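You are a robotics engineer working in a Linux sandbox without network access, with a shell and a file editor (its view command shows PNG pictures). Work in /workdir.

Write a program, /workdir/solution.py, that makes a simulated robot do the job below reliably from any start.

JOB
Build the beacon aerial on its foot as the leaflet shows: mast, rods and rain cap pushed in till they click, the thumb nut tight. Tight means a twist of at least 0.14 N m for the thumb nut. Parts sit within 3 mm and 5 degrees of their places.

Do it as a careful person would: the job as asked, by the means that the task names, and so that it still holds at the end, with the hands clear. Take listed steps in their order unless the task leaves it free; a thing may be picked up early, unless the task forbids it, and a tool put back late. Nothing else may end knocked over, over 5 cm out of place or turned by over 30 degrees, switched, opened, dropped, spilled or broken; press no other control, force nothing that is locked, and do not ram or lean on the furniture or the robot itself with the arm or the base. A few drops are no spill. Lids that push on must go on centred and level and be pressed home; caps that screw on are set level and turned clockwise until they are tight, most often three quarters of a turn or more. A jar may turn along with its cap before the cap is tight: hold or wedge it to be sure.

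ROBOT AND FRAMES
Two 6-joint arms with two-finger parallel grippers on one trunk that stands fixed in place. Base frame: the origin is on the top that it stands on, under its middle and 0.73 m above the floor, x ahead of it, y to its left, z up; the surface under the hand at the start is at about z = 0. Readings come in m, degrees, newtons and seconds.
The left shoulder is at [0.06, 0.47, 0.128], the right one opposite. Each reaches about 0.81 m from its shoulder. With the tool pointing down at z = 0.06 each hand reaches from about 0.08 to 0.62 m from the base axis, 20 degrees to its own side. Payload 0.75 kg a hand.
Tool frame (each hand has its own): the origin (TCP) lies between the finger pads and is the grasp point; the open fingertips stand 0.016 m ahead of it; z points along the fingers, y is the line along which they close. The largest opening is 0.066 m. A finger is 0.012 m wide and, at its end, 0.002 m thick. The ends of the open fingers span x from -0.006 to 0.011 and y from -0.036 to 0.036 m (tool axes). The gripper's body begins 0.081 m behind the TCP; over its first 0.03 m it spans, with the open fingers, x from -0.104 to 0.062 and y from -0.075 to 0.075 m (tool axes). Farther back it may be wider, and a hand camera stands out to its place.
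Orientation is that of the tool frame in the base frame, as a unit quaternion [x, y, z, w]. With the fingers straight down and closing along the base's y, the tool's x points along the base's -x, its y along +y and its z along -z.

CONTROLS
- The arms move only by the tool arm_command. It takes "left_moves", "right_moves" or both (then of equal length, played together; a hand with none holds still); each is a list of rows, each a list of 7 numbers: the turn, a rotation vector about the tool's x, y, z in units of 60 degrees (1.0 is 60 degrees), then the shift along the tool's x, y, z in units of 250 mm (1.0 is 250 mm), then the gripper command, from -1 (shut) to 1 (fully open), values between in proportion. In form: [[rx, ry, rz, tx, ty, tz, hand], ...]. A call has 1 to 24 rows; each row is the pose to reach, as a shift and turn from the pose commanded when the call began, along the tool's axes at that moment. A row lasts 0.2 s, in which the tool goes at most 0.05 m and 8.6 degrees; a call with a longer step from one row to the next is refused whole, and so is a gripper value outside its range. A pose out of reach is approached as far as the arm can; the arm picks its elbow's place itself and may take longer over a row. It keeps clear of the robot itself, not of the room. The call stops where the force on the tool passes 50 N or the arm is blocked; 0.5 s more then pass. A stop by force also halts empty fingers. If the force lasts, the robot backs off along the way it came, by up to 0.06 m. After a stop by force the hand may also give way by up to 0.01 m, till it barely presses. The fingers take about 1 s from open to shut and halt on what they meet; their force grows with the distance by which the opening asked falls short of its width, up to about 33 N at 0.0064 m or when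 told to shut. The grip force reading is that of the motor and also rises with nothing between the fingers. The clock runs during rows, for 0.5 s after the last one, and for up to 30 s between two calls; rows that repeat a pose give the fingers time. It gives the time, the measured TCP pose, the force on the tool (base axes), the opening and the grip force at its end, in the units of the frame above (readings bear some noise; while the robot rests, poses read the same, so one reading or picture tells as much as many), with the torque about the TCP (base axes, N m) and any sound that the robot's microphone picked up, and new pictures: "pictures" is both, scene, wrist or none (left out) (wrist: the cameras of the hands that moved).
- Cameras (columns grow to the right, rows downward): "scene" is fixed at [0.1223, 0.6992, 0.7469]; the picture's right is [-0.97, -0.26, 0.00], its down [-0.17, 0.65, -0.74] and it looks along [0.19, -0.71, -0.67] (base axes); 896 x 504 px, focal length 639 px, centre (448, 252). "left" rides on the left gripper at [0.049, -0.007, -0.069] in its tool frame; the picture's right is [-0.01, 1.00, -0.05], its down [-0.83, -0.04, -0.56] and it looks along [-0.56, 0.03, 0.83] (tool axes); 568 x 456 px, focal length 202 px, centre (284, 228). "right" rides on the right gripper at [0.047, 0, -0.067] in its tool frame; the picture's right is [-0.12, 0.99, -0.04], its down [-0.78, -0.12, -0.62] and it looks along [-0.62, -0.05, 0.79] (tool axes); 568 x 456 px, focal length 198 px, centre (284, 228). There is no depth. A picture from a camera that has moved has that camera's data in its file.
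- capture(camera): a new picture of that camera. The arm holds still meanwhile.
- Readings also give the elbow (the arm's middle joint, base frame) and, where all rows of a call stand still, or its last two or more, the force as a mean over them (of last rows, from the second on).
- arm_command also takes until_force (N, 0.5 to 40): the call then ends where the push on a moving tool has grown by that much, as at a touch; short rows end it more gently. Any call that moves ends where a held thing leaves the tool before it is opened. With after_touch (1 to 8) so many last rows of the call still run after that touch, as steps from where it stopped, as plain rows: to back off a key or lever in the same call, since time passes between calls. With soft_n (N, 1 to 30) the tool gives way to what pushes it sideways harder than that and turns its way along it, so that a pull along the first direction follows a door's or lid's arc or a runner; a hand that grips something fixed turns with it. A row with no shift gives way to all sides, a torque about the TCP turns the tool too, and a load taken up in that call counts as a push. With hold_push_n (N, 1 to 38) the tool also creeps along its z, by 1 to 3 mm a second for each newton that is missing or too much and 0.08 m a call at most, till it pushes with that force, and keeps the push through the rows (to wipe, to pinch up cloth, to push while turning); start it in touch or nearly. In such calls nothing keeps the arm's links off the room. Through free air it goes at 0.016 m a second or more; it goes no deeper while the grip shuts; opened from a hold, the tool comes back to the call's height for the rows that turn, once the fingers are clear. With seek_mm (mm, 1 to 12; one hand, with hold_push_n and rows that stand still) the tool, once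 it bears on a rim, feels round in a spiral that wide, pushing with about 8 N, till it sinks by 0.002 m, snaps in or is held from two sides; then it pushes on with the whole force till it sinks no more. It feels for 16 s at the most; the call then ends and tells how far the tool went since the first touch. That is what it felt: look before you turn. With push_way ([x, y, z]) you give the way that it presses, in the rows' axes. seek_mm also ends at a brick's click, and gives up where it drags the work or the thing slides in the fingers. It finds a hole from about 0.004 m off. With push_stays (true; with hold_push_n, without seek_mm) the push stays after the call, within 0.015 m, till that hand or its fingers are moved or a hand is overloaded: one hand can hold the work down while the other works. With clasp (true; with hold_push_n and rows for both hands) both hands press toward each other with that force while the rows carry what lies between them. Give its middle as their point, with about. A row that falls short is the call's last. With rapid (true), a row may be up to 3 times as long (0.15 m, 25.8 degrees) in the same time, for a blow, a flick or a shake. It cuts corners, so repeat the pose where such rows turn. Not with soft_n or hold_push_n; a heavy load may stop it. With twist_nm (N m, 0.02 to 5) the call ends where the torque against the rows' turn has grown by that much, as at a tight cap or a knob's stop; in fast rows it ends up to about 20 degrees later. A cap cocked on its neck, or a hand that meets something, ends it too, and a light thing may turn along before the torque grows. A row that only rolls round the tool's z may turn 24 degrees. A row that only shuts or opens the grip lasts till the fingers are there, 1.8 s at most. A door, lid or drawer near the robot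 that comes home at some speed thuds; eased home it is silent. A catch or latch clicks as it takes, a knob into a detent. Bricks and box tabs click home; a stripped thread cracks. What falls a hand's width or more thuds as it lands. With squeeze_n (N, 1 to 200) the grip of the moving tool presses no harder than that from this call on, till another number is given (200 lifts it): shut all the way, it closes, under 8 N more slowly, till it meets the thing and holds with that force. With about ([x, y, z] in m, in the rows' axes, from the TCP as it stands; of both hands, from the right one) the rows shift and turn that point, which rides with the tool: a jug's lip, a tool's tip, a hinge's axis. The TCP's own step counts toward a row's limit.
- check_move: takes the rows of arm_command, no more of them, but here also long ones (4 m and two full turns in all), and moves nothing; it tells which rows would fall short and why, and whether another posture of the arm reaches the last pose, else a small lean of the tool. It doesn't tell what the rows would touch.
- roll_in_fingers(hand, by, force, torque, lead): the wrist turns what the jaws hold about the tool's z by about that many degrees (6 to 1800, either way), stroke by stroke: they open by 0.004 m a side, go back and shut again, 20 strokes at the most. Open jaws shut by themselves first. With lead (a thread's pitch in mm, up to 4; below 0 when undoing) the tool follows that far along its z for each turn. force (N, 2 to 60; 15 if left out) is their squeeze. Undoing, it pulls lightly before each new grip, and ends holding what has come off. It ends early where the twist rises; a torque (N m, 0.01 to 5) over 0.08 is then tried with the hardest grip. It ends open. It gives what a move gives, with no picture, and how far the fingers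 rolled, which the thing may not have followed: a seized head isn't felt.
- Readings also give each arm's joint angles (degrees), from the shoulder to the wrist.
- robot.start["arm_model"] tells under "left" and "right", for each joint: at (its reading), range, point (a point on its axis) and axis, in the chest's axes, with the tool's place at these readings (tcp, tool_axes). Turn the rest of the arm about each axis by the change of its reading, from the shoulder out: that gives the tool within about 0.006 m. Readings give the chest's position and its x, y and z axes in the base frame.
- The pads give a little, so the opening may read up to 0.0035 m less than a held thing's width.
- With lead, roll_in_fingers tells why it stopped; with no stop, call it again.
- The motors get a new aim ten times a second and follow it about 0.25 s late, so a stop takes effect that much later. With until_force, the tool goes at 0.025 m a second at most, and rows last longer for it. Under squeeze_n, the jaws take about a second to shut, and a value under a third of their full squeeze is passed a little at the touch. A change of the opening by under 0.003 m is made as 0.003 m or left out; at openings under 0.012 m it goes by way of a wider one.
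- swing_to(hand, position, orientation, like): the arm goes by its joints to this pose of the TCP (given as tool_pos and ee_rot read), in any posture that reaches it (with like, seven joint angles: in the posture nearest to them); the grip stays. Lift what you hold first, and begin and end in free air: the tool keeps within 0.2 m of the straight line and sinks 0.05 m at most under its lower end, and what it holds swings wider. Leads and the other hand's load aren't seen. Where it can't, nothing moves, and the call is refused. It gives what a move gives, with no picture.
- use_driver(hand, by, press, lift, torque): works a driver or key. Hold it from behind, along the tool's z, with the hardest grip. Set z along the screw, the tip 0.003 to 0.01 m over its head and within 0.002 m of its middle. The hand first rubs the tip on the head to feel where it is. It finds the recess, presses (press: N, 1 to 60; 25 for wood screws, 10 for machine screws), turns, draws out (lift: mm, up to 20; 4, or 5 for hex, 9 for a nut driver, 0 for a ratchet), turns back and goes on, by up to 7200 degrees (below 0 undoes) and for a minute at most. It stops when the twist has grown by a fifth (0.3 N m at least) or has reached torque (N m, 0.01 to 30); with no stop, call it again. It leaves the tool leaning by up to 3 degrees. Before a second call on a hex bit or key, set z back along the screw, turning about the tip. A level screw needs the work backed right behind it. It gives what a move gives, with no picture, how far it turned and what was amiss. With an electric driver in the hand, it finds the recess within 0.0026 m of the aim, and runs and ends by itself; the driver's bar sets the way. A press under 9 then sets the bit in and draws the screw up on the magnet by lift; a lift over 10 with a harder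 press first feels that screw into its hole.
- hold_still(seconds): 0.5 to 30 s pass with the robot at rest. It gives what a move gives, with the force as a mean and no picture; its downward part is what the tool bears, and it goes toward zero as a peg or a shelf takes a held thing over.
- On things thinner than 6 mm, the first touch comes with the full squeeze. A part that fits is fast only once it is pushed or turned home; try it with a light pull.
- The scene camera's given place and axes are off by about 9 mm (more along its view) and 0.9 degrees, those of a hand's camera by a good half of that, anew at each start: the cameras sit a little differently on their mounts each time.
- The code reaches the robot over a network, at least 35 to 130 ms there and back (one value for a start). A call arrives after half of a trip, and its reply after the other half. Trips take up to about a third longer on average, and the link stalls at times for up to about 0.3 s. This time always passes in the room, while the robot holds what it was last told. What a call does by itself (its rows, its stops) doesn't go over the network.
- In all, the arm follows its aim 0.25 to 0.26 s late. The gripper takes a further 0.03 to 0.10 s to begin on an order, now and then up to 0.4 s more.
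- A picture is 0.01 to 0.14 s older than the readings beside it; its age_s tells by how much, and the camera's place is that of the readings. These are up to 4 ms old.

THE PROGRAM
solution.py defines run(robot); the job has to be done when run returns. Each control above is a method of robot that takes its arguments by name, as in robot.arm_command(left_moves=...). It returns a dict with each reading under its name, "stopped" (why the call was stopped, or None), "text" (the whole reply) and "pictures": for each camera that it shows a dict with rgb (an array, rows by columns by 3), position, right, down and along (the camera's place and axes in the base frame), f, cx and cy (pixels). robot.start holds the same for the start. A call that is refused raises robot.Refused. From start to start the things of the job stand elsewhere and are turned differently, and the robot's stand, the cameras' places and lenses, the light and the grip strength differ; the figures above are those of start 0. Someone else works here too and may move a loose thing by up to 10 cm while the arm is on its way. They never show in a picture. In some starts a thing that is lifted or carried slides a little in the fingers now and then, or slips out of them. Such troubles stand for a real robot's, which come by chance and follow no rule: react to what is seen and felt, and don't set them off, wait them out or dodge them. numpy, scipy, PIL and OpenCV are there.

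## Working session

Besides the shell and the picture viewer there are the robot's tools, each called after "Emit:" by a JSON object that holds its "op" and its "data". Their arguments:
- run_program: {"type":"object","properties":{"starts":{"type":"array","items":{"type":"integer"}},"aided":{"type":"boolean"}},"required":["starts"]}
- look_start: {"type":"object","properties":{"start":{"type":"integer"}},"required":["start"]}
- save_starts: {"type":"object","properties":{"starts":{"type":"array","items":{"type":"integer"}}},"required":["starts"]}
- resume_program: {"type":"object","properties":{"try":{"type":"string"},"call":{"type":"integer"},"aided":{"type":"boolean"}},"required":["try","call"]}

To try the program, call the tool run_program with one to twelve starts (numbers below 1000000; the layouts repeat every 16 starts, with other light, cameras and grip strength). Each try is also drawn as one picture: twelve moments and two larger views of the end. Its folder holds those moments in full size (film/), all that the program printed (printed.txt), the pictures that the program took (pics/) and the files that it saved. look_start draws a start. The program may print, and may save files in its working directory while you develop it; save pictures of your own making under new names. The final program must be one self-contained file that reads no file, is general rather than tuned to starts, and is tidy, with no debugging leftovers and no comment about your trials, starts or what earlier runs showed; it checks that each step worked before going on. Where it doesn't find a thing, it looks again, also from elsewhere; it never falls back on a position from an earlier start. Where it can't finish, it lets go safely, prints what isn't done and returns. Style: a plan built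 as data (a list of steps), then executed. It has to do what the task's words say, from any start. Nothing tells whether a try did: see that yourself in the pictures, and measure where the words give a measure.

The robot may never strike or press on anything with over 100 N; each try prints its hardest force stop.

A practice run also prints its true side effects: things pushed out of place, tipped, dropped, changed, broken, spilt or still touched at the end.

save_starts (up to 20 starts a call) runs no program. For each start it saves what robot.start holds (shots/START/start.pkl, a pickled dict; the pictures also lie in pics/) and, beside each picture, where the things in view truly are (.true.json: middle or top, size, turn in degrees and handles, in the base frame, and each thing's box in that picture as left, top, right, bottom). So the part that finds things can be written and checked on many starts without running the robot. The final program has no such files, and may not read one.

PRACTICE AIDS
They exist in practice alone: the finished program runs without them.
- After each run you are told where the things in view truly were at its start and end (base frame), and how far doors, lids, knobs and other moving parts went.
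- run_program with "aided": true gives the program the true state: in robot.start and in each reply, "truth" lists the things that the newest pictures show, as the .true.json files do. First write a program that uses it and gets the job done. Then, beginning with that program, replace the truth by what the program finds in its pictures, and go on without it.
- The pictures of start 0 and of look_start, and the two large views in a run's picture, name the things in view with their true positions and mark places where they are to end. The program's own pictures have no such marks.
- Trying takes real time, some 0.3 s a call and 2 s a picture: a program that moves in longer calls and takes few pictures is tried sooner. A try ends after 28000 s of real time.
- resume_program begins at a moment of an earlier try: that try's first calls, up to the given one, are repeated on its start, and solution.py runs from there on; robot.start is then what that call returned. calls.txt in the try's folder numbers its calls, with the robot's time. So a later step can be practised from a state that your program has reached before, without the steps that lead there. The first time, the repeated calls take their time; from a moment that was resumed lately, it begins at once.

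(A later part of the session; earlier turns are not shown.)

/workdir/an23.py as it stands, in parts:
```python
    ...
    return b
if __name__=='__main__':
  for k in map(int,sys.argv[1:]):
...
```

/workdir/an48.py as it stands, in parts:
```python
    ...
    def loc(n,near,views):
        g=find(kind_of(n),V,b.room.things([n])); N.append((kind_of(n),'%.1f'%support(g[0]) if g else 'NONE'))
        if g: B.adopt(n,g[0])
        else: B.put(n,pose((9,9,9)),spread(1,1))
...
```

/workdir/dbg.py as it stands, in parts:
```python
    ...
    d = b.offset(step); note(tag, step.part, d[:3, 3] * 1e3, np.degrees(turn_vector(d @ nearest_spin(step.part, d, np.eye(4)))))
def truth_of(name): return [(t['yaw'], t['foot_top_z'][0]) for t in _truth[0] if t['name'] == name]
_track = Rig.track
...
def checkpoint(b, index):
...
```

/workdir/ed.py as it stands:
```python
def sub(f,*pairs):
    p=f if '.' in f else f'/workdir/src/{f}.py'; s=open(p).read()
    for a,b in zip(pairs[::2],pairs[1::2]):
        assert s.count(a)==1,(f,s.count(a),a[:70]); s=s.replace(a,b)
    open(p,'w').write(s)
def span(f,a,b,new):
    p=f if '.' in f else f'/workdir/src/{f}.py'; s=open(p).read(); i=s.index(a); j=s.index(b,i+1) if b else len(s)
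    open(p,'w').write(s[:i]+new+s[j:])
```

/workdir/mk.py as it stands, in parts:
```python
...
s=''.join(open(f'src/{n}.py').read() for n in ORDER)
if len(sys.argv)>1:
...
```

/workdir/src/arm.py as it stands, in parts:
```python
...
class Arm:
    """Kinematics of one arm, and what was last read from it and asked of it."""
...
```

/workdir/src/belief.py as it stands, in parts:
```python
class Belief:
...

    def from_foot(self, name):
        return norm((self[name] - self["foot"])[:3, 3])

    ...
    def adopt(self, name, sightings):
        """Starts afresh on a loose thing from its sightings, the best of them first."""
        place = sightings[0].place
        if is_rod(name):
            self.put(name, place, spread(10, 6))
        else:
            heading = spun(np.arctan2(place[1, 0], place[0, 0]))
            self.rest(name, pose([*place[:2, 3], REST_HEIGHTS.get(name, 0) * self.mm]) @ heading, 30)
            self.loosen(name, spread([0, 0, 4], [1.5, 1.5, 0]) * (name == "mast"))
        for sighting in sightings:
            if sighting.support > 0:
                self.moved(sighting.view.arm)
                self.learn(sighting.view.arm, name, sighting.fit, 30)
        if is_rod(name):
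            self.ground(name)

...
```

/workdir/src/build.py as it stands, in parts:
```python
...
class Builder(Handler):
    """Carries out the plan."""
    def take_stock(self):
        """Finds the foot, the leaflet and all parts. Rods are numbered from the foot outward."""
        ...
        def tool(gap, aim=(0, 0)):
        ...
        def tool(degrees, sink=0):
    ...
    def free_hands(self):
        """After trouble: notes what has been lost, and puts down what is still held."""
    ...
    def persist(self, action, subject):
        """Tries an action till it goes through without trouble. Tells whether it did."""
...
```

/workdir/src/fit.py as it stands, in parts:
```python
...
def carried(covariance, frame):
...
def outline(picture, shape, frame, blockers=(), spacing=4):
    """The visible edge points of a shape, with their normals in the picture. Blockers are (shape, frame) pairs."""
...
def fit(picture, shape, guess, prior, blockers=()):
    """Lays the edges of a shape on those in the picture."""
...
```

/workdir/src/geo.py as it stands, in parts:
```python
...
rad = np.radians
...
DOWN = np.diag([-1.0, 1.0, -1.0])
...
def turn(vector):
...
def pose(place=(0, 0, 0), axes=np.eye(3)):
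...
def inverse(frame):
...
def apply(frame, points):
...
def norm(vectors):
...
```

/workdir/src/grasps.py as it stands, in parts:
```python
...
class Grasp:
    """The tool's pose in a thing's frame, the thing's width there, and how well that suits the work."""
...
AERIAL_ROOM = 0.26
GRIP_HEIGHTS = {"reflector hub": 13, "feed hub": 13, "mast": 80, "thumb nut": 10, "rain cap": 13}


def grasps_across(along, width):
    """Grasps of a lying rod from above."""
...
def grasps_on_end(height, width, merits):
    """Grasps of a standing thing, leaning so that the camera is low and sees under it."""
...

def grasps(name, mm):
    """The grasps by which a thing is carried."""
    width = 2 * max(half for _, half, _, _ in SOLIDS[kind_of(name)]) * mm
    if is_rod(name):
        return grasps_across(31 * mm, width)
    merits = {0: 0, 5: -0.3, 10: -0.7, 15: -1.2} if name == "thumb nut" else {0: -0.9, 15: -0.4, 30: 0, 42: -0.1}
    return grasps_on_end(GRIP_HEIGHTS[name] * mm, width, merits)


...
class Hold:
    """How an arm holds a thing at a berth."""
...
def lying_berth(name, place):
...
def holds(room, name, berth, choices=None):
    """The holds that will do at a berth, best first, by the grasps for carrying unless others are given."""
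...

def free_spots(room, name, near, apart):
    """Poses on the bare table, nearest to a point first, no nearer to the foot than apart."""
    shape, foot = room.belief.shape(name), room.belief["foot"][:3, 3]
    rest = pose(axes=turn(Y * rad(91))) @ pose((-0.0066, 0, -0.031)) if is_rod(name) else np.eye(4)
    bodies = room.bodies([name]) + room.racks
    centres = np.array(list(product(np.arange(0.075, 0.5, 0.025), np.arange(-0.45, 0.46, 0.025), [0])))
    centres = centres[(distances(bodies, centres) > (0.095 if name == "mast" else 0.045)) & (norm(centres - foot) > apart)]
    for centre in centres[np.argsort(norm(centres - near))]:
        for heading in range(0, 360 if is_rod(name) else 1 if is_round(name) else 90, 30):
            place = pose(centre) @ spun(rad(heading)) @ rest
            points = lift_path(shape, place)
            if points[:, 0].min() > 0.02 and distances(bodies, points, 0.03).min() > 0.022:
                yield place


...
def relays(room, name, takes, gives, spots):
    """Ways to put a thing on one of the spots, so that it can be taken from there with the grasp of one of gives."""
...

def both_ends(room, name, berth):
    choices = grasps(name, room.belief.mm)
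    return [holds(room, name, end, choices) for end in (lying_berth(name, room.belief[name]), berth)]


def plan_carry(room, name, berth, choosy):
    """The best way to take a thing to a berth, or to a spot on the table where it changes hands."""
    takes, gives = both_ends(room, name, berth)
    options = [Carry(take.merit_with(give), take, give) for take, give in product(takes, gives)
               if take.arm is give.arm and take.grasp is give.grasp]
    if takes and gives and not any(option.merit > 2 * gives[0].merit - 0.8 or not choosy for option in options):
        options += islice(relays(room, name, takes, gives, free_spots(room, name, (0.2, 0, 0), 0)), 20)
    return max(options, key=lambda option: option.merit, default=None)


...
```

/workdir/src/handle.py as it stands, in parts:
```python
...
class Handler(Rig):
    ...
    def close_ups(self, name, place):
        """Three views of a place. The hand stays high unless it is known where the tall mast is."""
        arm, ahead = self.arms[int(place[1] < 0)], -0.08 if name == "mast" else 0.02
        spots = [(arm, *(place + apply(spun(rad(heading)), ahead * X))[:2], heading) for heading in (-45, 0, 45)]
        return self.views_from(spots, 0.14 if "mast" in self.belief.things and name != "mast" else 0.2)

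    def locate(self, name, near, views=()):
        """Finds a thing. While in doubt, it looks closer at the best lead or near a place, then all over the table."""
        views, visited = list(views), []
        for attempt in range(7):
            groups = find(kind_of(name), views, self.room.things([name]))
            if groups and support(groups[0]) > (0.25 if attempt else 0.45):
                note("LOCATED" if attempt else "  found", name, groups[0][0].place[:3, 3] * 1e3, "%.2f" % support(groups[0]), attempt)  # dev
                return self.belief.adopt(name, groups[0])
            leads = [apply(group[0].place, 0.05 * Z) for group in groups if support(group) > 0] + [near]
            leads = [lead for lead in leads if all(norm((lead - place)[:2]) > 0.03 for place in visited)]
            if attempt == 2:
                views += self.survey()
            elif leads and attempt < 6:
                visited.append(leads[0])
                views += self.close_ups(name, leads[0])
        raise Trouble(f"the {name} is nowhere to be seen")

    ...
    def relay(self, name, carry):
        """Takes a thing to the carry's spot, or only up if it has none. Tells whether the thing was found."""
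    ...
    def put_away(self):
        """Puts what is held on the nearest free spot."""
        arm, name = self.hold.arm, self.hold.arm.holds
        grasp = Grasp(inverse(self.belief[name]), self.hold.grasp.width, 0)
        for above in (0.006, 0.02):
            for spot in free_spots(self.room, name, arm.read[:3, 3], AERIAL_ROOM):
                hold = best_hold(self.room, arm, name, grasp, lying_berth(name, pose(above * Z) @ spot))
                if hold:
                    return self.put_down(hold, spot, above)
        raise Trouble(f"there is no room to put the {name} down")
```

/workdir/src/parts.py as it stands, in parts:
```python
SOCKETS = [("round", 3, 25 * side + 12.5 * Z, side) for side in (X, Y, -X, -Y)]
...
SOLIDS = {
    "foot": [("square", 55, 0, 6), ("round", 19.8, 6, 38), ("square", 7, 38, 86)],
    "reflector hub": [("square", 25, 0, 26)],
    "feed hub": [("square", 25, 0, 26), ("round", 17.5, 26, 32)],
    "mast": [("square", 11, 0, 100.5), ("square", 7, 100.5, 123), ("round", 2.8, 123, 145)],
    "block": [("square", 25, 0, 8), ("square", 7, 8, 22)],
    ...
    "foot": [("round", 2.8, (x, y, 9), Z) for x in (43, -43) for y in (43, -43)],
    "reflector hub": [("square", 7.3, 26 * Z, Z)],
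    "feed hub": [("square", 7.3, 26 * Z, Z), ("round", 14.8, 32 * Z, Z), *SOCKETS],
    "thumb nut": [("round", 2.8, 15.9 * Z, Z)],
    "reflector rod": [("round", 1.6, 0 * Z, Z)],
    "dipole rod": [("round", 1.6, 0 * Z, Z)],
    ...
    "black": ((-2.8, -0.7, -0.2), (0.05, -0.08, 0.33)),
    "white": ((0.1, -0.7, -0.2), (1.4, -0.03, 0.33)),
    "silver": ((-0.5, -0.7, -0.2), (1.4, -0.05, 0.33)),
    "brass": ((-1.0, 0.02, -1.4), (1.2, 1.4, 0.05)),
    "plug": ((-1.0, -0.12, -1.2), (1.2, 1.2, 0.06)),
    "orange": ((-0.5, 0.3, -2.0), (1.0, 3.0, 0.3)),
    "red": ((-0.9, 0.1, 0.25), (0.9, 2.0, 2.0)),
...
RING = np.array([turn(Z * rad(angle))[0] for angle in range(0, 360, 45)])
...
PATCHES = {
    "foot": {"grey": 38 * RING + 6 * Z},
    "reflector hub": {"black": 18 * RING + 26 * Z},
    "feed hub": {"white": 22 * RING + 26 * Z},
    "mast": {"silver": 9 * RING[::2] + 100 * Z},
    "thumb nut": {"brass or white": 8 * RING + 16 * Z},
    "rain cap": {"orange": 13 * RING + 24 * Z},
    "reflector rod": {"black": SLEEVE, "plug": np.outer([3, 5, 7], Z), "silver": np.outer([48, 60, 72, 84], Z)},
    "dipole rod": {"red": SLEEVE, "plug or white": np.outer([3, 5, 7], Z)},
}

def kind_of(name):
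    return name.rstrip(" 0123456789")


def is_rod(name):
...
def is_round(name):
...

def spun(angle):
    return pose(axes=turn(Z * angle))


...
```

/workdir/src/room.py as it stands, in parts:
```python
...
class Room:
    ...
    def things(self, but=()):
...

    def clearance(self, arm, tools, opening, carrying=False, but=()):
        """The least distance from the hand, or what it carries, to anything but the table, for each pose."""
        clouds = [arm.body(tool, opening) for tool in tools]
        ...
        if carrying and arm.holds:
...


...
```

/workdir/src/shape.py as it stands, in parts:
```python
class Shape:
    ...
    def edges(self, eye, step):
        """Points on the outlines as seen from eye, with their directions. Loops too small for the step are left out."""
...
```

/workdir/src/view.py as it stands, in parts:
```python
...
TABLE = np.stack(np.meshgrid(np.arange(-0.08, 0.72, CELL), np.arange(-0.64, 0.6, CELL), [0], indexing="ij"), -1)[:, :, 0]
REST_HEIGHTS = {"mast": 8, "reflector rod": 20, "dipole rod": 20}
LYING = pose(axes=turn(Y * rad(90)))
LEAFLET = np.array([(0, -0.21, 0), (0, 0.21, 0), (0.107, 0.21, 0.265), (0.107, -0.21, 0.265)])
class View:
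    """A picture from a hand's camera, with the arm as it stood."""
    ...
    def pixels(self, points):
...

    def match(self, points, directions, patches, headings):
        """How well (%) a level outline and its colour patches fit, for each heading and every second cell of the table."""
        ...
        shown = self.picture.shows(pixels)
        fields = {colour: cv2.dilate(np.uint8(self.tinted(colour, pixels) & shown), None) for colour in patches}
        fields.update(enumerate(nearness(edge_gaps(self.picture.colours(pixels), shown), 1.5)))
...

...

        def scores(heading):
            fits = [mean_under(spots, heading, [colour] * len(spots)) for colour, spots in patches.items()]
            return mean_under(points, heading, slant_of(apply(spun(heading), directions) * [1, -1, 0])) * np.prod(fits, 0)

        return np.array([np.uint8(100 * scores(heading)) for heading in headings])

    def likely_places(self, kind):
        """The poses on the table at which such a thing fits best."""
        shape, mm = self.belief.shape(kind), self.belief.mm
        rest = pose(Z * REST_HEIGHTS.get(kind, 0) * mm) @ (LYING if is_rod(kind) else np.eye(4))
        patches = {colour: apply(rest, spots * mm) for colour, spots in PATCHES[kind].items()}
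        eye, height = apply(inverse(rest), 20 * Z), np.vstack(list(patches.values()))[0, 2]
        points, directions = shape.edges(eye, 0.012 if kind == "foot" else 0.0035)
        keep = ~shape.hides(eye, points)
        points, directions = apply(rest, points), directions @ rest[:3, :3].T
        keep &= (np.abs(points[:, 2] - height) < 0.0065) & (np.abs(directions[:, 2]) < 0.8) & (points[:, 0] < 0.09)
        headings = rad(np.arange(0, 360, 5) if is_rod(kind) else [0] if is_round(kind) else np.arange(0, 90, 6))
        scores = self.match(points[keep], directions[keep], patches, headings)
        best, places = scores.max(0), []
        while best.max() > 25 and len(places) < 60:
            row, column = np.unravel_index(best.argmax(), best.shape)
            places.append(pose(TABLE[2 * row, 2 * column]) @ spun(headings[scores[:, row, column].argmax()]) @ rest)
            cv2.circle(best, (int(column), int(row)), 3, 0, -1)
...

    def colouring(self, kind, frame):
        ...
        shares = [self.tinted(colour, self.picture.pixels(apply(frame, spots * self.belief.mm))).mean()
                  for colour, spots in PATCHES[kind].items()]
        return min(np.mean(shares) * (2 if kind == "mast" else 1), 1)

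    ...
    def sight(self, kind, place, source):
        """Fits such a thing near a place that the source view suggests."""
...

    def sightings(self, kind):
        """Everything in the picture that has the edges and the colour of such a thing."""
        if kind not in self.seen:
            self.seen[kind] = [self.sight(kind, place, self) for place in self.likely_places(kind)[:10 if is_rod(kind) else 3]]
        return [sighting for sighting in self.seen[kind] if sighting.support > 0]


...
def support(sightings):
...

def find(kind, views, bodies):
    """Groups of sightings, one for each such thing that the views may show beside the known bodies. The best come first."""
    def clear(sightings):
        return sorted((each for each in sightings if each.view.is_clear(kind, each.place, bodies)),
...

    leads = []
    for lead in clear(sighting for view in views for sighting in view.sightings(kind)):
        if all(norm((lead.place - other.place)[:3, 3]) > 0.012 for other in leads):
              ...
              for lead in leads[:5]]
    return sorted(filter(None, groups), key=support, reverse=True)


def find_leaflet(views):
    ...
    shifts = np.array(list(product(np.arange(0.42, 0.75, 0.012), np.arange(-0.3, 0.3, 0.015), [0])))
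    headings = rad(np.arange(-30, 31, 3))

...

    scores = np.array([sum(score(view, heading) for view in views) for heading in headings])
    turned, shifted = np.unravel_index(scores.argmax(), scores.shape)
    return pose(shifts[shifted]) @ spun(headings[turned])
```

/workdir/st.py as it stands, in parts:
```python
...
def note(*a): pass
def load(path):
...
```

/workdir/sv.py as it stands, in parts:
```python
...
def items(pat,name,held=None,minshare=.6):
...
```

```bash
cd /workdir && cat >> st.py <<'EOF'
def drop_views(b,path):
    out=[]
    for ad,data,truth in pickle.load(open(path,'rb'))['views']:
        a=Arm.__new__(Arm); a.__dict__.update(ad); v=View(b.belief,a,data); v.truth=truth; out.append(v)
    return out
def truth_in(views,name):
    return next((t for v in views for t in v.truth if name in t['name'] and 'block' not in t['name']),None)
def crop(v,pt,r=45,s=3,fit=None,shape=None):
    im=(255*(v.picture.rgb[:,:,::-1]/255)**.7).astype(np.uint8); c=np.rint(v.pixels(np.array([pt]))[0]).astype(int)
    im=cv2.resize(cv2.getRectSubPix(im,(2*r+1,2*r+1),(float(c[0]),float(c[1]))),None,fx=s,fy=s,interpolation=cv2.INTER_CUBIC)
    if fit is not None:
        for q in v.picture.pixels(outline(v.picture,shape,fit.frame)[0]): cv2.circle(im,tuple(np.rint((q-c+r+.5)*s).astype(int).tolist()),1,(0,255,0),-1)
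    return im
DROPS=['thumb nut','rain cap','feed hub','reflector hub','mast']
EOF
cat > an56.py <<'EOF'
exec(open('st.py').read())
ims=[]
for d in sorted(glob.glob('runs/032_start*')):
    for i,n in enumerate(DROPS):
        try: b=load(f'{d}/state{300+i}.pkl')
        except FileNotFoundError: continue
        vs=drop_views(b,f"{d}/drop_{n.replace(' ','_')}.pkl"); t=truth_in(vs,n)
        if t and t['tilt']>5 and t['centre'][2]>-.1:
            print(d,n,t['tilt'],t['centre'],len(vs))
            if n!='mast' or d[-1] in '13':
              for v in (vs[1],vs[-1]): im=crop(v,t['centre'],r=60 if n=='mast' else 40,s=2 if n=='mast' else 3); ims.append(cv2.resize(im,(200,200)))
while len(ims)%8: ims.append(ims[0]*0)
cv2.imwrite('v/a.png',np.vstack([np.hstack(ims[i:i+8]) for i in range(0,len(ims),8)]))
EOF
rm -f v/a.png; python3 an56.py
```

```text
runs/032_start101 rain cap 180 [0.088, -0.09, 0.011] 6
runs/032_start101 feed hub 180 [0.092, 0.098, 0.012] 3
runs/032_start101 mast 90 [0.334, -0.029, 0.01] 6
runs/032_start102 thumb nut 180 [0.054, -0.033, 0.0] 4
runs/032_start102 rain cap 88 [0.06, 0.017, 0.012] 6
runs/032_start103 reflector hub 90 [0.079, 0.04, 0.023] 6
runs/032_start103 mast 90 [0.201, -0.149, 0.01] 6
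runs/032_start105 thumb nut 51 [0.053, -0.033, 0.01] 2
runs/032_start105 mast 90 [0.149, 0.057, 0.01] 6
```

View /workdir/v/a.png

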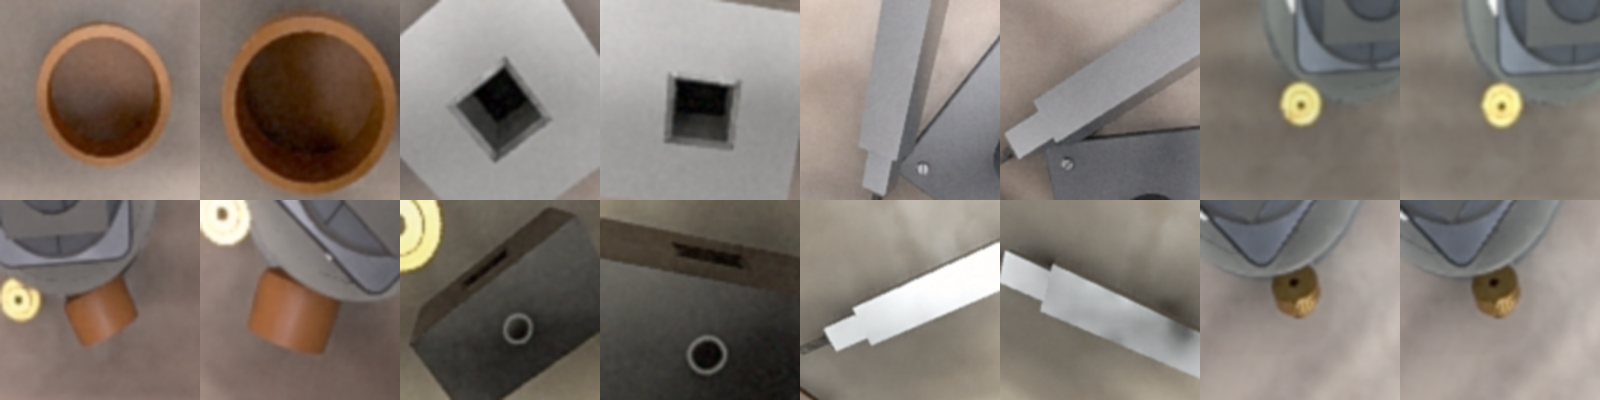

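```bash
cd /workdir && cat > e1.py <<'EOF'
from ed import *
sub('parts','''    "reflector hub": [("square", 7.3, 26 * Z, Z)],
    "feed hub": [("square", 7.3, 26 * Z, Z), ("round", 14.8, 32 * Z, Z), *SOCKETS],
    "thumb nut": [("round", 2.8, 15.9 * Z, Z)],
''','''    "reflector hub": BORE,
    "feed hub": [("round", 14.8, 32 * Z, Z), *BORE, *SOCKETS],
    "thumb nut": [("round", 2.8, 0 * Z, Z), ("round", 2.8, 15.9 * Z, Z)],
    "rain cap": [("round", 17.6, 0 * Z, Z)],
''','ROD = [','BORE = [("square", 8.8, 0 * Z, Z), ("square", 7.3, 26 * Z, Z)]\nROD = [',
'''

def kind_of(''','''# The tilts from upright, in degrees, at which a part may come to rest after a fall.
FALLEN_TILTS = {"reflector hub": (90, 180), "feed hub": (90, 180), "mast": (90,), "thumb nut": (52, 90, 180), "rain cap": (90, 180)}
GRIP_HEIGHTS = {"foot": 0, "reflector hub": 13, "feed hub": 13, "mast": 80, "thumb nut": 10, "rain cap": 13,
                "reflector rod": 31, "dipole rod": 31}
HOLDER_HEIGHTS = {"mast": 8, "reflector rod": 13.6, "dipole rod": 13.6}


def kind_of(''','''def spun(''','''def tilts(name):
    """The tilts at which a thing can rest, beginning with that in which it is laid out."""
    return (90.5,) if is_rod(name) else (0, *FALLEN_TILTS.get(name, ()))


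def tilt_of(name, place):
    return min(tilts(name), key=lambda tilt: abs(rad(tilt) - np.arctan2(norm(place[:2, 2]), place[2, 2])))


def has_fallen(name, place):
    return tilt_of(name, place) != tilts(name)[0]


def patches(kind, place):
    """For each colour of a thing, the spots on it (mm) that show that colour from above."""
    if not has_fallen(kind, place):
        return PATCHES[kind]
    form, half, low, high = max(SOLIDS[kind], key=lambda solid: solid[1])
    flank = product([-half * (form == "square")], (-0.6 * half, 0, 0.6 * half), np.linspace(low, high, 5)[1::2])
    return dict.fromkeys(PATCHES[kind], 0.85 * half * RING + low * Z if place[2, 2] < -0.7 else np.array(list(flank)))


def spun(''')
sub('grasps','GRIP_HEIGHTS = {"reflector hub": 13, "feed hub": 13, "mast": 80, "thumb nut": 10, "rain cap": 13}\n','',
'''def grasps(name, mm):
    """The grasps by which a thing is carried."""
    width = 2 * max(half for _, half, _, _ in SOLIDS[kind_of(name)]) * mm
    if is_rod(name):
        return grasps_across(31 * mm, width)
''','''def waist(name, mm):
    """How far along its axis a thing is gripped, and how wide it is there."""
    kind = kind_of(name)
    return GRIP_HEIGHTS[kind] * mm, 2 * max(half for _, half, _, _ in SOLIDS[kind]) * mm


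def grasps_between(name, mm, low, high):
    """Grasps that keep the hand off the table with the thing at either tilt. The camera's side can lean farther."""
    height, width = waist(name, mm)
    leans = [(0, 0.6), (0, 0.55), (180, 0.4), (180, 0.45)]
    return [Grasp(pose(height * Z, turn(-Y * rad(low + share * (high - low))) @ DOWN) @ spun(rad(flip))
                  @ pose((-0.0035, 0, -depth / 1000)), width, (11 - depth) / 10)
            for (flip, share), depth in product(leans, (11, 15))]


def grasps(name, mm):
    """The grasps by which a thing is carried."""
    if is_rod(name):
        return grasps_across(*waist(name, mm))
''','grasps_on_end(GRIP_HEIGHTS[name] * mm, width, merits)','grasps_on_end(*waist(name, mm), merits)',
'''def free_spots(room, name, near, apart):
    """Poses on the bare table, nearest to a point first, no nearer to the foot than apart."""
    shape, foot = room.belief.shape(name), room.belief["foot"][:3, 3]
    rest = pose(axes=turn(Y * rad(91))) @ pose((-0.0066, 0, -0.031)) if is_rod(name) else np.eye(4)
''','''def free_spots(room, name, tilt, near, apart):
    """Poses at that tilt on the bare table, nearest to a point first, no nearer to the foot than apart."""
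    shape, rest, foot = room.belief.shape(name), room.belief.resting(name, tilt), room.belief["foot"][:3, 3]
''','range(0, 360 if is_rod(name) else 1 if is_round(name) else 90, 30)','headings(name, tilt, 30)',
'''    takes, gives = both_ends(room, name, berth)
    options = [Carry''','''    if has_fallen(name, room.belief[name]):
        return plan_tip(room, name, 0)
    takes, gives = both_ends(room, name, berth)
    options = [Carry''','free_spots(room, name, (0.2, 0, 0), 0)','free_spots(room, name, tilts(name)[0], (0.2, 0, 0), 0)',
'''    takes, gives = both_ends(room, name, berth)
    for ends in (gives, takes):
        spots = free_spots(room, name, room''','''    if has_fallen(name, room.belief[name]):
        return plan_tip(room, name, AERIAL_ROOM)
    takes, gives = both_ends(room, name, berth)
    for ends in (gives, takes):
        spots = free_spots(room, name, tilts(name)[0], room''',
'''def both_ends(''','''def plan_tip(room, name, apart):
    """The best way to tip a fallen thing up by a right angle at the most, or else to move it to where that can be done."""
    place, mm = room.belief[name], room.belief.mm
    tilt = tilt_of(name, place)
    less = max(tilt - 90, 0)
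    tipping = grasps_between(name, mm, less, tilt)
    takes = gives = holds(room, name, lying_berth(name, place), tipping)
    if not takes:
        takes, less = holds(room, name, lying_berth(name, place), grasps_between(name, mm, tilt - 150, tilt + 150)), tilt
        gives = [Hold(arm, tipping[0], np.eye(4), 0, 0) for arm in room.arms]
    spots = free_spots(room, name, less, place[:3, 3], apart) if takes else ()
    return max(islice(relays(room, name, takes, gives, spots), 20), key=lambda option: option.merit, default=None)


def both_ends(''')
sub('parts','''def has_fallen(''','''def headings(name, tilt, step):
    """The turns on the table, in degrees, at which a thing at that tilt looks different."""
    return range(0, 360 if tilt % 180 else 1 if is_round(name) else 90, step)


def has_fallen(''')
sub('belief','''    def from_foot(''','''    def resting(self, name, tilt, laid_out=False):
        """The pose of a thing at that tilt on the table, or on its holder, with the point to grip over the origin."""
        kind = kind_of(name)
        tilted = pose(axes=turn(Y * rad(tilt))) @ pose(-GRIP_HEIGHTS[kind] * self.mm * Z)
        lowest = apply(tilted, self.shape(name).edges(X, 0.002)[0])[:, 2].min()
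        return pose((laid_out * HOLDER_HEIGHTS.get(kind, 0) * self.mm - lowest) * Z) @ tilted

    def from_foot(''','''            heading = spun(np.arctan2(place[1, 0], place[0, 0]))
            self.rest(name, pose([*place[:2, 3], REST_HEIGHTS.get(name, 0) * self.mm]) @ heading, 30)
''','''            rest = self.resting(name, tilt_of(name, place), not has_fallen(name, place))
            (x, y), grip = place[:2, 0 if abs(rest[2, 2]) > 0.9 else 2], apply(place, GRIP_HEIGHTS[name] * self.mm * Z)
            self.rest(name, pose(grip * [1, 1, 0]) @ spun(np.arctan2(y, x)) @ rest, 30)
''')
sub('view','REST_HEIGHTS = {"mast": 8, "reflector rod": 20, "dipole rod": 20}\n','',
'''    def likely_places(self, kind):
        """The poses on the table at which such a thing fits best."""
        shape, mm = self.belief.shape(kind), self.belief.mm
        rest = pose(Z * REST_HEIGHTS.get(kind, 0) * mm) @ (LYING if is_rod(kind) else np.eye(4))
        patches = {colour: apply(rest, spots * mm) for colour, spots in PATCHES[kind].items()}
        eye, height = apply(inverse(rest), 20 * Z), np.vstack(list(patches.values()))[0, 2]
''','''    def likely_places(self, kind, tilt):
        """The poses on the table at which such a thing fits best at that tilt."""
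        shape, rest = self.belief.shape(kind), self.belief.resting(kind, tilt, tilt == tilts(kind)[0])
        colours = {colour: apply(rest, spots * self.belief.mm) for colour, spots in patches(kind, rest).items()}
        eye, height = apply(inverse(rest), 20 * Z), np.vstack(list(colours.values()))[0, 2]
''','(points[:, 0] < 0.09)','(points[:, 0] < 0.06)',
'''        headings = rad(np.arange(0, 360, 5) if is_rod(kind) else [0] if is_round(kind) else np.arange(0, 90, 6))
        scores = self.match(points[keep], directions[keep], patches, headings)
''','''        turns = rad(headings(kind, tilt, 5))
        scores = self.match(points[keep], directions[keep], colours, turns)
''','spun(headings[scores','spun(turns[scores','PATCHES[kind].items()]','patches(kind, self.camera @ frame).items()]',
'def match(self, points, directions, patches, headings):','def match(self, points, directions, colours, turns):','for colour in patches}','for colour in colours}','for colour, spots in patches.items()]','for colour, spots in colours.items()]',
'''scores(heading)) for heading in headings])''','''scores(heading)) for heading in turns])''',
'''    def sightings(self, kind):
        """Everything in the picture that has the edges and the colour of such a thing."""
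        if kind not in self.seen:
            self.seen[kind] = [self.sight(kind, place, self) for place in self.likely_places(kind)[:10 if is_rod(kind) else 3]]
        return [sighting for sighting in self.seen[kind] if sighting.support > 0]
''','''    def sightings(self, kind, tilt):
        """Everything in the picture that has the edges and the colour of such a thing at that tilt."""
        if (kind, tilt) not in self.seen:
            places = self.likely_places(kind, tilt)[:10 if is_rod(kind) else 3]
            self.seen[kind, tilt] = [self.sight(kind, place, self) for place in places]
        return [sighting for sighting in self.seen[kind, tilt] if sighting.support > 0]
''','def find(kind, views, bodies):','def find(kind, tilt, views, bodies):','view.sightings(kind))','view.sightings(kind, tilt))',' The best come first."""\n    def clear','"""\n    def clear',
'return sorted(filter(None, groups), key=support, reverse=True)','return [group for group in groups if group]',
'''    headings = rad(np.arange(-30, 31, 3))''','''    turns = rad(np.arange(-30, 31, 3))''','for view in views) for heading in headings])','for view in views) for heading in turns])','spun(headings[turned])','spun(turns[turned])')
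sub('handle','''            groups = find(kind_of(name), views, self.room.things([name]))
''','''            groups = [group for tilt in tilts(name)[:None if attempt else 1]
                      for group in find(kind_of(name), tilt, views, self.room.things([name]))]
            groups.sort(key=support, reverse=True)
''','free_spots(self.room, name, arm.read[:3, 3], AERIAL_ROOM)','free_spots(self.room, name, tilt, arm.read[:3, 3], AERIAL_ROOM)',
'''        for above in (0.006''','''        tilt = tilt_of(name, self.belief.tool(arm) @ self.belief[name])
        for above in (0.006''','''name, groups[0][0].place[:3, 3] * 1e3, "%.2f"''','''name, tilt_of(name, groups[0][0].place), groups[0][0].place[:3, 3] * 1e3, "%.2f"''')
EOF
python3 e1.py; grep -n "LYING" src/*.py
cat > an57.py <<'EOF'
exec(open('st.py').read())
def show(b,n,vs,t,tag=''):
    t0=time.time(); out=[]
    for tilt in tilts(n):
        g=sorted(find(n,tilt,vs,b.room.things([n])),key=support,reverse=True)
        if g:
            pl=g[0][0].place; c=apply(pl,Z*b.belief.mm*SOLIDS[n][-1][3]/2)
            out.append('%s%d: %.2f d%.0f [%s]'%('*' if abs(tilt-t['tilt'])<15 else '',tilt,support(g[0]),norm((c-t['centre'])[:2])*1e3,' '.join('%.0f/%d'%(100*s.fit.share,s.fit.count) for s in sorted(g[0],key=lambda s:vs.index(s.view))[:3])))
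        else: out.append('%s%d: -'%('*' if abs(tilt-t['tilt'])<15 else '',tilt))
    print(tag,n[:9],*out,'%.0fs'%(time.time()-t0),sep=' | ',flush=True)
if __name__=='__main__':
  for d in sorted(glob.glob('runs/032_start*')):
    for i,n in enumerate(DROPS):
        try: b=load(f'{d}/state{300+i}.pkl')
        except FileNotFoundError: continue
        vs=drop_views(b,f"{d}/drop_{n.replace(' ','_')}.pkl"); t=truth_in(vs,n)
        if t and t['centre'][2]>-.1 and (len(sys.argv)>1 or t['tilt']>5): show(b,n,vs[:3],t,d[-3:])
EOF
python3 an57.py all
```

```text
src/build.py:25:    return [Step(f"{kind} {number}", hub, spun(rad(side)) @ pose(13.3 * X + 12.2 * Z) @ LYING, 12, 2, "click")
src/view.py:5:LYING = pose(axes=turn(Y * rad(90)))
101 | rain cap | 0: -0.20 d1 [93/50 92/48 94/50] | 90: - | *180: 0.45 d3 [100/98 100/96 100/96] | 2s
101 | feed hub | 0: - | 90: 0.08 d439 [63/40] | *180: - | 3s
101 | reflector | *0: 0.47 d3 [69/96 74/88 70/85] | 90: - | 180: 0.47 d3 [69/116 76/109 67/118] | 3s
101 | mast | 0: - | *90: 0.44 d42 [68/106 80/115 61/111] | 3s
102 | thumb nut | 0: 0.97 d3 [81/17 100/20 81/17] | 52: 0.88 d6 [87/27 82/23 84/26] | 90: 0.52 d275 [77/23 77/20 64/21] | *180: 0.30 d3 [68/26 62/21 65/24] | 3s
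102 | rain cap | 0: - | *90: 0.58 d7 [82/32 81/35 80/44] | 180: - | 2s
102 | feed hub | *0: 0.92 d3 [87/130 95/140 83/125] | 90: 0.01 d446 [55/31 55/31] | 180: 0.71 d4 [83/94 80/83 81/87] | 4s
103 | reflector | 0: - | *90: 1.13 d3 [88/76 96/130 93/117] | 180: - | 3s
103 | mast | 0: - | *90: 1.11 d5 [97/147 90/134 89/126] | 3s
105 | thumb nut | 0: - | *52: - | 90: - | 180: - | 2s
105 | feed hub | *0: -0.04 d3 [95/160 96/160 93/182] | 90: - | 180: - | 3s
105 | reflector | *0: 0.97 d5 [94/113 81/64 87/67] | 90: 0.36 d16 [67/45 71/63 63/43] | 180: 0.96 d5 [90/106 88/104 83/90] | 3s
105 | mast | 0: - | *90: 1.14 d3 [97/146 90/142 92/131] | 3s
```

```bash
cd /workdir && cat > an58.py <<'EOF'
exec(open('st.py').read())
ims=[]
np.set_printoptions(precision=2)
for k,i in ((101,2),(105,2),(102,2),(101,1),(105,0)):
    d=f'runs/032_start{k}'; n=DROPS[i]; b=load(f'{d}/state{300+i}.pkl'); vs=drop_views(b,f"{d}/drop_{n.replace(' ','_')}.pkl"); t=truth_in(vs,n)
    for v in vs[:3]:
        c=np.array(t['centre'])*[1,1,0]+Z*(t['foot_top_z'][1]-t['foot_top_z'][0]-.003); px=v.pixels(c+RING*(.02 if i==2 else .019 if i==1 else .006))
        r,g,bl=np.log((np.median(v.picture.colours(px),0)+4)/(v.wood+4)); print(k,n,v.wood.round(),np.array([max(r,bl),r-bl,r+bl-2*g]))
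    ims.append(vs[1].picture.rgb[:,:,::-1].astype(np.uint8))
cv2.imwrite('v/a.png',np.hstack(ims[:2]))
EOF
rm -f v/a.png; python3 an58.py
```

```text
101 feed hub [167. 141. 126.] [ 0.   -0.24 -0.04]
101 feed hub [188. 159. 142.] [-0.08 -0.25 -0.04]
101 feed hub [172. 147. 135.] [-0.1  -0.22 -0.07]
105 feed hub [172. 154. 133.] [-0.14 -0.14 -0.07]
105 feed hub [171. 155. 135.] [-0.09 -0.14 -0.07]
105 feed hub [169. 151. 128.] [ 0.16 -0.17 -0.07]
102 feed hub [132. 117. 102.] [ 0.49 -0.23 -0.09]
102 feed hub [129. 113.  99.] [ 0.42 -0.24 -0.09]
102 feed hub [132. 116. 102.] [ 0.2  -0.23 -0.09]
101 rain cap [166. 140. 125.] [-0.26  0.42  0.02]
101 rain cap [172. 147. 131.] [-0.42  0.48 -0.01]
101 rain cap [173. 147. 132.] [-0.45  0.68 -0.24]
105 thumb nut [181. 164. 153.] [-0.53  0.59 -0.29]
105 thumb nut [179. 162. 151.] [-0.56  0.53 -0.22]
```

View /workdir/v/a.png

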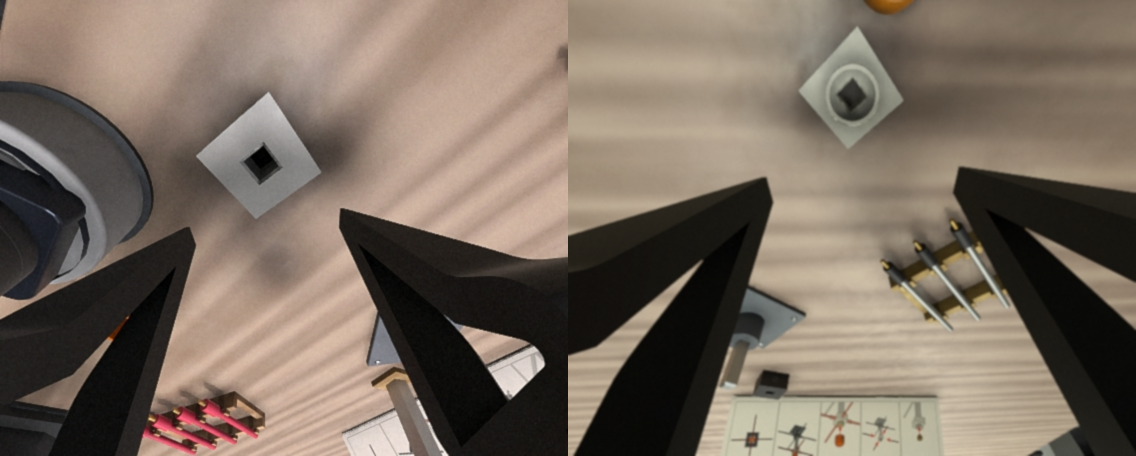

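```bash
cd /workdir && cat > e1.py <<'EOF'
from ed import *
sub('parts','''    "white": ((0.1, -0.7, -0.2), (1.4, -0.03, 0.33)),
''','''    "white": ((-0.3, -0.7, -0.2), (1.4, -0.04, 0.33)),
    "glare": ((0.1, -0.7, -0.2), (1.4, -0.03, 0.33)),
''','"brass or white"','"brass or glare"','"plug or white"','"plug or glare"','"orange": ((-0.5,','"orange": ((-0.9,','0.85 * half * RING','(half - 2) * RING')
sub('view','LYING = pose(axes=turn(Y * rad(90)))\n','')
sub('build','pose(13.3 * X + 12.2 * Z) @ LYING','pose(13.3 * X + 12.2 * Z, turn(Y * rad(90)))')
sub('handle','0.14 if "mast"','0.1 if "mast"')
sub('an48.py','g=find(kind_of(n),V,b.room.things([n]));','g=sorted(find(kind_of(n),tilts(n)[0],V,b.room.things([n])),key=support,reverse=True);')
EOF
python3 e1.py; python3 an57.py all | cut -c1-200; cat > d7.py <<'EOF'
def dump(b,tag,views):
    pickle.dump(dict(views=[(v.arm.__dict__,v.data,v.truth) for v in views]),open('drop_%s.pkl'%tag,'wb'))
_vi3=View.__init__
def _vi4(self,*a): _vi3(self,*a); self.truth=_truth[0]
View.__init__=_vi4
def run(robot):
    b=Builder(robot); b.take_stock(); B,R=b.belief,b.room; b.at=-1; cnt=[400]
    def check(name):
        views=b.close_ups(name,apply(B[name],GRIP_HEIGHTS[name]*B.mm*Z)); cnt[0]+=1
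        dump(b,'%d_%s'%(cnt[0],name.replace(' ','_')),views); checkpoint(b,cnt[0])
        t=[(x['centre'],x['tilt']) for v in views for x in v.truth if name in x['name'] and 'block' not in x['name']][:1]
        note('CHECK',name,'believed',tilt_of(name,B[name]),B[name][:3,3]*1e3,'true',t); return views
    k=int(robot.start['pictures']['left']['rgb'].sum())%2
    for name in ['mast','thumb nut','rain cap','feed hub','reflector hub']:
        try:
            for lo,hi in ((0,90),) if name=='mast' else ((0,52),) if name=='thumb nut' and k else ((0,90),(90,180)):
                takes=holds(R,name,lying_berth(name,B[name]),grasps_between(name,B.mm,lo,hi))
                c=takes and max(islice(relays(R,name,takes,takes,free_spots(R,name,hi,B[name][:3,3],0)),20),key=lambda o:o.merit,default=None)
                if not c: note('CHECK no tip',name,hi,len(takes)); break
                if not b.relay(name,c): note('CHECK lost',name); break
                views=check(name)
            else: b.locate(name,B[name][:3,3])
            for _ in range(4):
                if not has_fallen(name,B[name]): break
                c=plan_tip(R,name,0)
                if not c: note('CHECK no plan',name); break
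                b.relay(name,c)
            check(name)
        except Trouble as t:
            note('TROUBLE',t); b.persist(lambda x:b.free_hands(),0)
EOF
python3 mk.py d7.py
```

```text
101 | rain cap | 0: 0.37 d1 [94/51 92/49 84/52] | 90: - | *180: 1.35 d3 [100/98 100/96 100/96] | 2s
101 | feed hub | 0: 0.06 d2 [59/126 60/178 52/126] | 90: 0.08 d439 [63/40] | *180: 1.12 d2 [91/155 96/242 89/170] | 4s
101 | reflector | *0: 0.47 d3 [69/96 74/88 70/85] | 90: - | 180: 0.47 d3 [69/116 76/109 67/118] | 3s
101 | mast | 0: - | *90: 0.44 d42 [68/106 80/115 61/111] | 3s
102 | thumb nut | 0: 0.97 d3 [81/17 100/20 81/17] | 52: 0.88 d6 [87/27 82/23 84/26] | 90: 0.52 d275 [77/23 77/20 64/21] | *180: 0.30 d3 [68/26 62/21 65/24] | 4s
102 | rain cap | 0: - | *90: 0.78 d6 [82/32 81/35 80/44] | 180: - | 2s
102 | feed hub | *0: 1.00 d3 [87/130 95/140 83/125] | 90: - | 180: 0.79 d4 [83/94 80/83 81/87] | 4s
103 | reflector | 0: - | *90: 1.13 d3 [88/76 96/130 93/117] | 180: - | 3s
103 | mast | 0: - | *90: 1.11 d5 [97/147 90/134 89/126] | 3s
105 | thumb nut | 0: - | *52: - | 90: - | 180: - | 2s
105 | feed hub | *0: 1.10 d3 [95/161 96/159 92/148] | 90: - | 180: 0.65 d3 [81/117 83/124 74/84] | 4s
105 | reflector | *0: 0.97 d5 [94/113 81/64 87/67] | 90: 0.36 d16 [67/45 71/63 63/43] | 180: 0.99 d5 [90/106 88/104 86/94] | 3s
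105 | mast | 0: - | *90: 1.14 d3 [97/146 90/142 92/131] | 3s
1923 lines
```

Emit:
{"op": "run_program", "data": {"starts": [100,102,103,112], "aided": true}}

```text
start 100: the program ran to its end; ended at 1061 s after 562 calls; force stops 0; side effects: none; picture: runs/033_start100/film.png
truly, at the start (base frame, m): reflector hub middle [0.179, 0.117, 0.006], turned 131.0 degrees; feed hub middle [0.426, -0.083, 0.009], turned -119.0 degrees; aerial mast middle [0.332, -0.073, 0.072], turned -75.0 degrees; reflector rod middle [0.374, 0.352, 0.017], turned -128.0 degrees; reflector rod middle [0.35, 0.321, 0.017], turned -128.0 degrees; reflector rod middle [0.326, 0.291, 0.017], turned -128.0 degrees; reflector rod middle [0.302, 0.26, 0.017], turned -128.0 degrees; dipole rod middle [0.196, -0.165, 0.017], turned -77.0 degrees; dipole rod middle [0.204, -0.203, 0.017], turned -77.0 degrees; dipole rod middle [0.213, -0.241, 0.017], turned -77.0 degrees; dipole rod middle [0.221, -0.279, 0.017], turned -77.0 degrees; thumb nut middle [0.382, 0.084, 0.002], turned -124.0 degrees; rain cap middle [0.236, -0.088, 0.009], turned 66.0 degrees; mast block middle [0.332, -0.073, 0.004], turned -84.0 degrees; dipole rod rack middle [0.229, -0.218, 0.006], turned -77.0 degrees; reflector rod rack middle [0.347, 0.299, 0.006], turned -128.0 degrees
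truly, at the end (base frame, m): reflector hub middle [0.149, 0.149, 0.006], turned 180.0 degrees; feed hub middle [0.425, -0.097, 0.009], turned 31.0 degrees; aerial mast middle [0.477, -0.448, 0.064], turned -119.0 degrees; reflector rod middle [0.374, 0.352, 0.017], turned -128.0 degrees; reflector rod middle [0.35, 0.321, 0.017], turned -128.0 degrees; reflector rod middle [0.326, 0.291, 0.017], turned -128.0 degrees; reflector rod middle [0.302, 0.26, 0.017], turned -128.0 degrees; dipole rod middle [0.196, -0.165, 0.017], turned -77.0 degrees; dipole rod middle [0.204, -0.203, 0.017], turned -77.0 degrees; dipole rod middle [0.213, -0.241, 0.017], turned -77.0 degrees; dipole rod middle [0.221, -0.279, 0.017], turned -77.0 degrees; thumb nut middle [0.204, 0.013, 0.002], turned 79.0 degrees; rain cap middle [0.131, -0.08, 0.014], turned 120.0 degrees; reflector rod rack middle [0.347, 0.299, 0.006], turned -128.0 degrees; mast block middle [0.329, -0.075, 0.004], turned -81.0 degrees; dipole rod rack middle [0.229, -0.218, 0.006], turned -77.0 degrees

start 102: the program ran to its end; ended at 520 s after 271 calls; force stops 0; side effects: none; picture: runs/033_start102/film.png
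truly, at the start (base frame, m): reflector hub middle [0.36, -0.137, 0.005], turned -26.0 degrees; feed hub middle [0.339, -0.323, 0.008], turned 107.0 degrees; aerial mast middle [0.291, -0.248, 0.07], turned 99.0 degrees; reflector rod middle [0.289, 0.258, 0.015], turned -117.0 degrees; reflector rod middle [0.272, 0.224, 0.015], turned -117.0 degrees; reflector rod middle [0.255, 0.189, 0.015], turned -117.0 degrees; reflector rod middle [0.237, 0.155, 0.015], turned -117.0 degrees; dipole rod middle [0.143, -0.225, 0.015], turned -69.0 degrees; dipole rod middle [0.156, -0.261, 0.015], turned -69.0 degrees; dipole rod middle [0.17, -0.297, 0.015], turned -69.0 degrees; dipole rod middle [0.183, -0.333, 0.015], turned -69.0 degrees; thumb nut middle [0.18, -0.047, 0.0], turned 126.0 degrees; rain cap middle [0.228, 0.036, 0.007], turned 164.0 degrees; reflector rod rack middle [0.273, 0.201, 0.004], turned -117.0 degrees; mast block middle [0.291, -0.248, 0.003], turned -90.0 degrees; leaflet middle [0.588, -0.093, 0.125], turned -107.0 degrees
truly, at the end (base frame, m): reflector hub middle [0.36, -0.137, 0.005], turned -26.0 degrees; feed hub middle [0.345, -0.452, 0.008], turned 90.0 degrees; aerial mast middle [0.446, -0.451, 0.062], turned -60.0 degrees; reflector rod middle [0.289, 0.258, 0.015], turned -117.0 degrees; reflector rod middle [0.272, 0.224, 0.015], turned -117.0 degrees; reflector rod middle [0.255, 0.189, 0.015], turned -117.0 degrees; reflector rod middle [0.237, 0.155, 0.015], turned -117.0 degrees; dipole rod middle [0.143, -0.225, 0.015], turned -69.0 degrees; dipole rod middle [0.156, -0.261, 0.015], turned -69.0 degrees; dipole rod middle [0.17, -0.297, 0.015], turned -69.0 degrees; dipole rod middle [0.183, -0.333, 0.015], turned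 -69.0 degrees; thumb nut middle [0.196, -0.1, 0.0], turned 112.0 degrees; rain cap middle [0.097, 0.051, 0.007], turned 20.0 degrees; mast block middle [0.287, -0.249, 0.003], turned -88.0 degrees; leaflet middle [0.588, -0.093, 0.125], turned -107.0 degrees; dipole rod rack middle [0.182, -0.271, 0.004], turned -69.0 degrees

start 103: the program ran to its end; ended at 754 s after 414 calls; force stops 0; side effects: none; picture: runs/033_start103/film.png
truly, at the start (base frame, m): reflector hub middle [0.439, 0.253, 0.012], turned 141.0 degrees; feed hub middle [0.433, -0.111, 0.015], turned 162.0 degrees; aerial mast middle [0.44, -0.27, 0.076], turned 124.0 degrees; reflector rod middle [0.228, 0.281, 0.022], turned -50.0 degrees; reflector rod middle [0.252, 0.252, 0.022], turned -50.0 degrees; reflector rod middle [0.276, 0.223, 0.022], turned -50.0 degrees; reflector rod middle [0.3, 0.194, 0.022], turned -50.0 degrees; dipole rod middle [0.227, -0.266, 0.022], turned -47.0 degrees; dipole rod middle [0.253, -0.294, 0.022], turned -47.0 degrees; dipole rod middle [0.279, -0.321, 0.022], turned -47.0 degrees; dipole rod middle [0.305, -0.348, 0.022], turned -47.0 degrees; thumb nut middle [0.46, 0.028, 0.007], turned 19.0 degrees; rain cap middle [0.249, 0.026, 0.014], turned 18.0 degrees; reflector rod rack middle [0.272, 0.245, 0.012], turned -50.0 degrees; mast block middle [0.44, -0.27, 0.01], turned -56.0 degrees; dipole rod rack middle [0.281, -0.294, 0.012], turned -47.0 degrees
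truly, at the end (base frame, m): reflector hub middle [0.502, 0.182, 0.023], turned -176.0 degrees; feed hub middle [0.423, -0.027, 0.019], turned 81.0 degrees; aerial mast middle [0.474, -0.453, 0.068], turned 120.0 degrees; reflector rod middle [0.228, 0.281, 0.022], turned -50.0 degrees; reflector rod middle [0.252, 0.252, 0.022], turned -50.0 degrees; reflector rod middle [0.276, 0.223, 0.022], turned -50.0 degrees; reflector rod middle [0.3, 0.194, 0.022], turned -50.0 degrees; dipole rod middle [0.227, -0.266, 0.022], turned -47.0 degrees; dipole rod middle [0.253, -0.294, 0.022], turned -47.0 degrees; dipole rod middle [0.279, -0.321, 0.022], turned -47.0 degrees; dipole rod middle [0.305, -0.348, 0.022], turned -47.0 degrees; thumb nut middle [0.446, 0.051, 0.007], turned 19.0 degrees; rain cap middle [0.272, 0.05, 0.014], turned 7.0 degrees; reflector rod rack middle [0.272, 0.245, 0.012], turned -50.0 degrees; leaflet middle [0.722, 0.094, 0.133], turned -99.0 degrees; dipole rod rack middle [0.281, -0.294, 0.012], turned -47.0 degrees

start 112: the program ran to its end; ended at 955 s after 534 calls; force stops 0; side effects: none; picture: runs/033_start112/film.png
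truly, at the start (base frame, m): reflector hub middle [0.485, 0.046, 0.012], turned -117.0 degrees; feed hub middle [0.221, 0.179, 0.015], turned -105.0 degrees; aerial mast middle [0.445, -0.064, 0.079], turned 28.0 degrees; reflector rod middle [0.443, 0.33, 0.023], turned -116.0 degrees; reflector rod middle [0.425, 0.294, 0.023], turned -116.0 degrees; reflector rod middle [0.408, 0.259, 0.023], turned -116.0 degrees; reflector rod middle [0.39, 0.223, 0.023], turned -116.0 degrees; dipole rod middle [0.256, -0.205, 0.023], turned -111.0 degrees; dipole rod middle [0.242, -0.242, 0.023], turned -111.0 degrees; dipole rod middle [0.227, -0.279, 0.023], turned -111.0 degrees; dipole rod middle [0.213, -0.316, 0.023], turned -111.0 degrees; thumb nut middle [0.34, -0.021, 0.007], turned -41.0 degrees; rain cap middle [0.242, -0.034, 0.015], turned 131.0 degrees; mast block middle [0.445, -0.064, 0.01], turned -61.0 degrees; dipole rod rack middle [0.254, -0.268, 0.012], turned -111.0 degrees; reflector rod rack middle [0.427, 0.272, 0.012], turned -116.0 degrees
truly, at the end (base frame, m): reflector hub middle [0.196, -0.049, 0.012], turned 60.0 degrees; feed hub middle [0.224, 0.152, 0.015], turned -31.0 degrees; aerial mast middle [0.472, -0.449, 0.071], turned -30.0 degrees; reflector rod middle [0.443, 0.33, 0.023], turned -116.0 degrees; reflector rod middle [0.425, 0.294, 0.023], turned -116.0 degrees; reflector rod middle [0.408, 0.259, 0.023], turned -116.0 degrees; reflector rod middle [0.39, 0.223, 0.023], turned -116.0 degrees; dipole rod middle [0.256, -0.205, 0.023], turned -111.0 degrees; dipole rod middle [0.242, -0.242, 0.023], turned -111.0 degrees; dipole rod middle [0.227, -0.279, 0.023], turned -111.0 degrees; dipole rod middle [0.213, -0.316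, 0.023], turned -111.0 degrees; thumb nut middle [0.473, -0.151, 0.007], turned -50.0 degrees; rain cap middle [0.366, -0.121, 0.015], turned 58.0 degrees; dipole rod rack middle [0.254, -0.268, 0.012], turned -111.0 degrees; mast block middle [0.445, -0.064, 0.01], turned -61.0 degrees; reflector rod rack middle [0.427, 0.272, 0.012], turned -116.0 degrees
```

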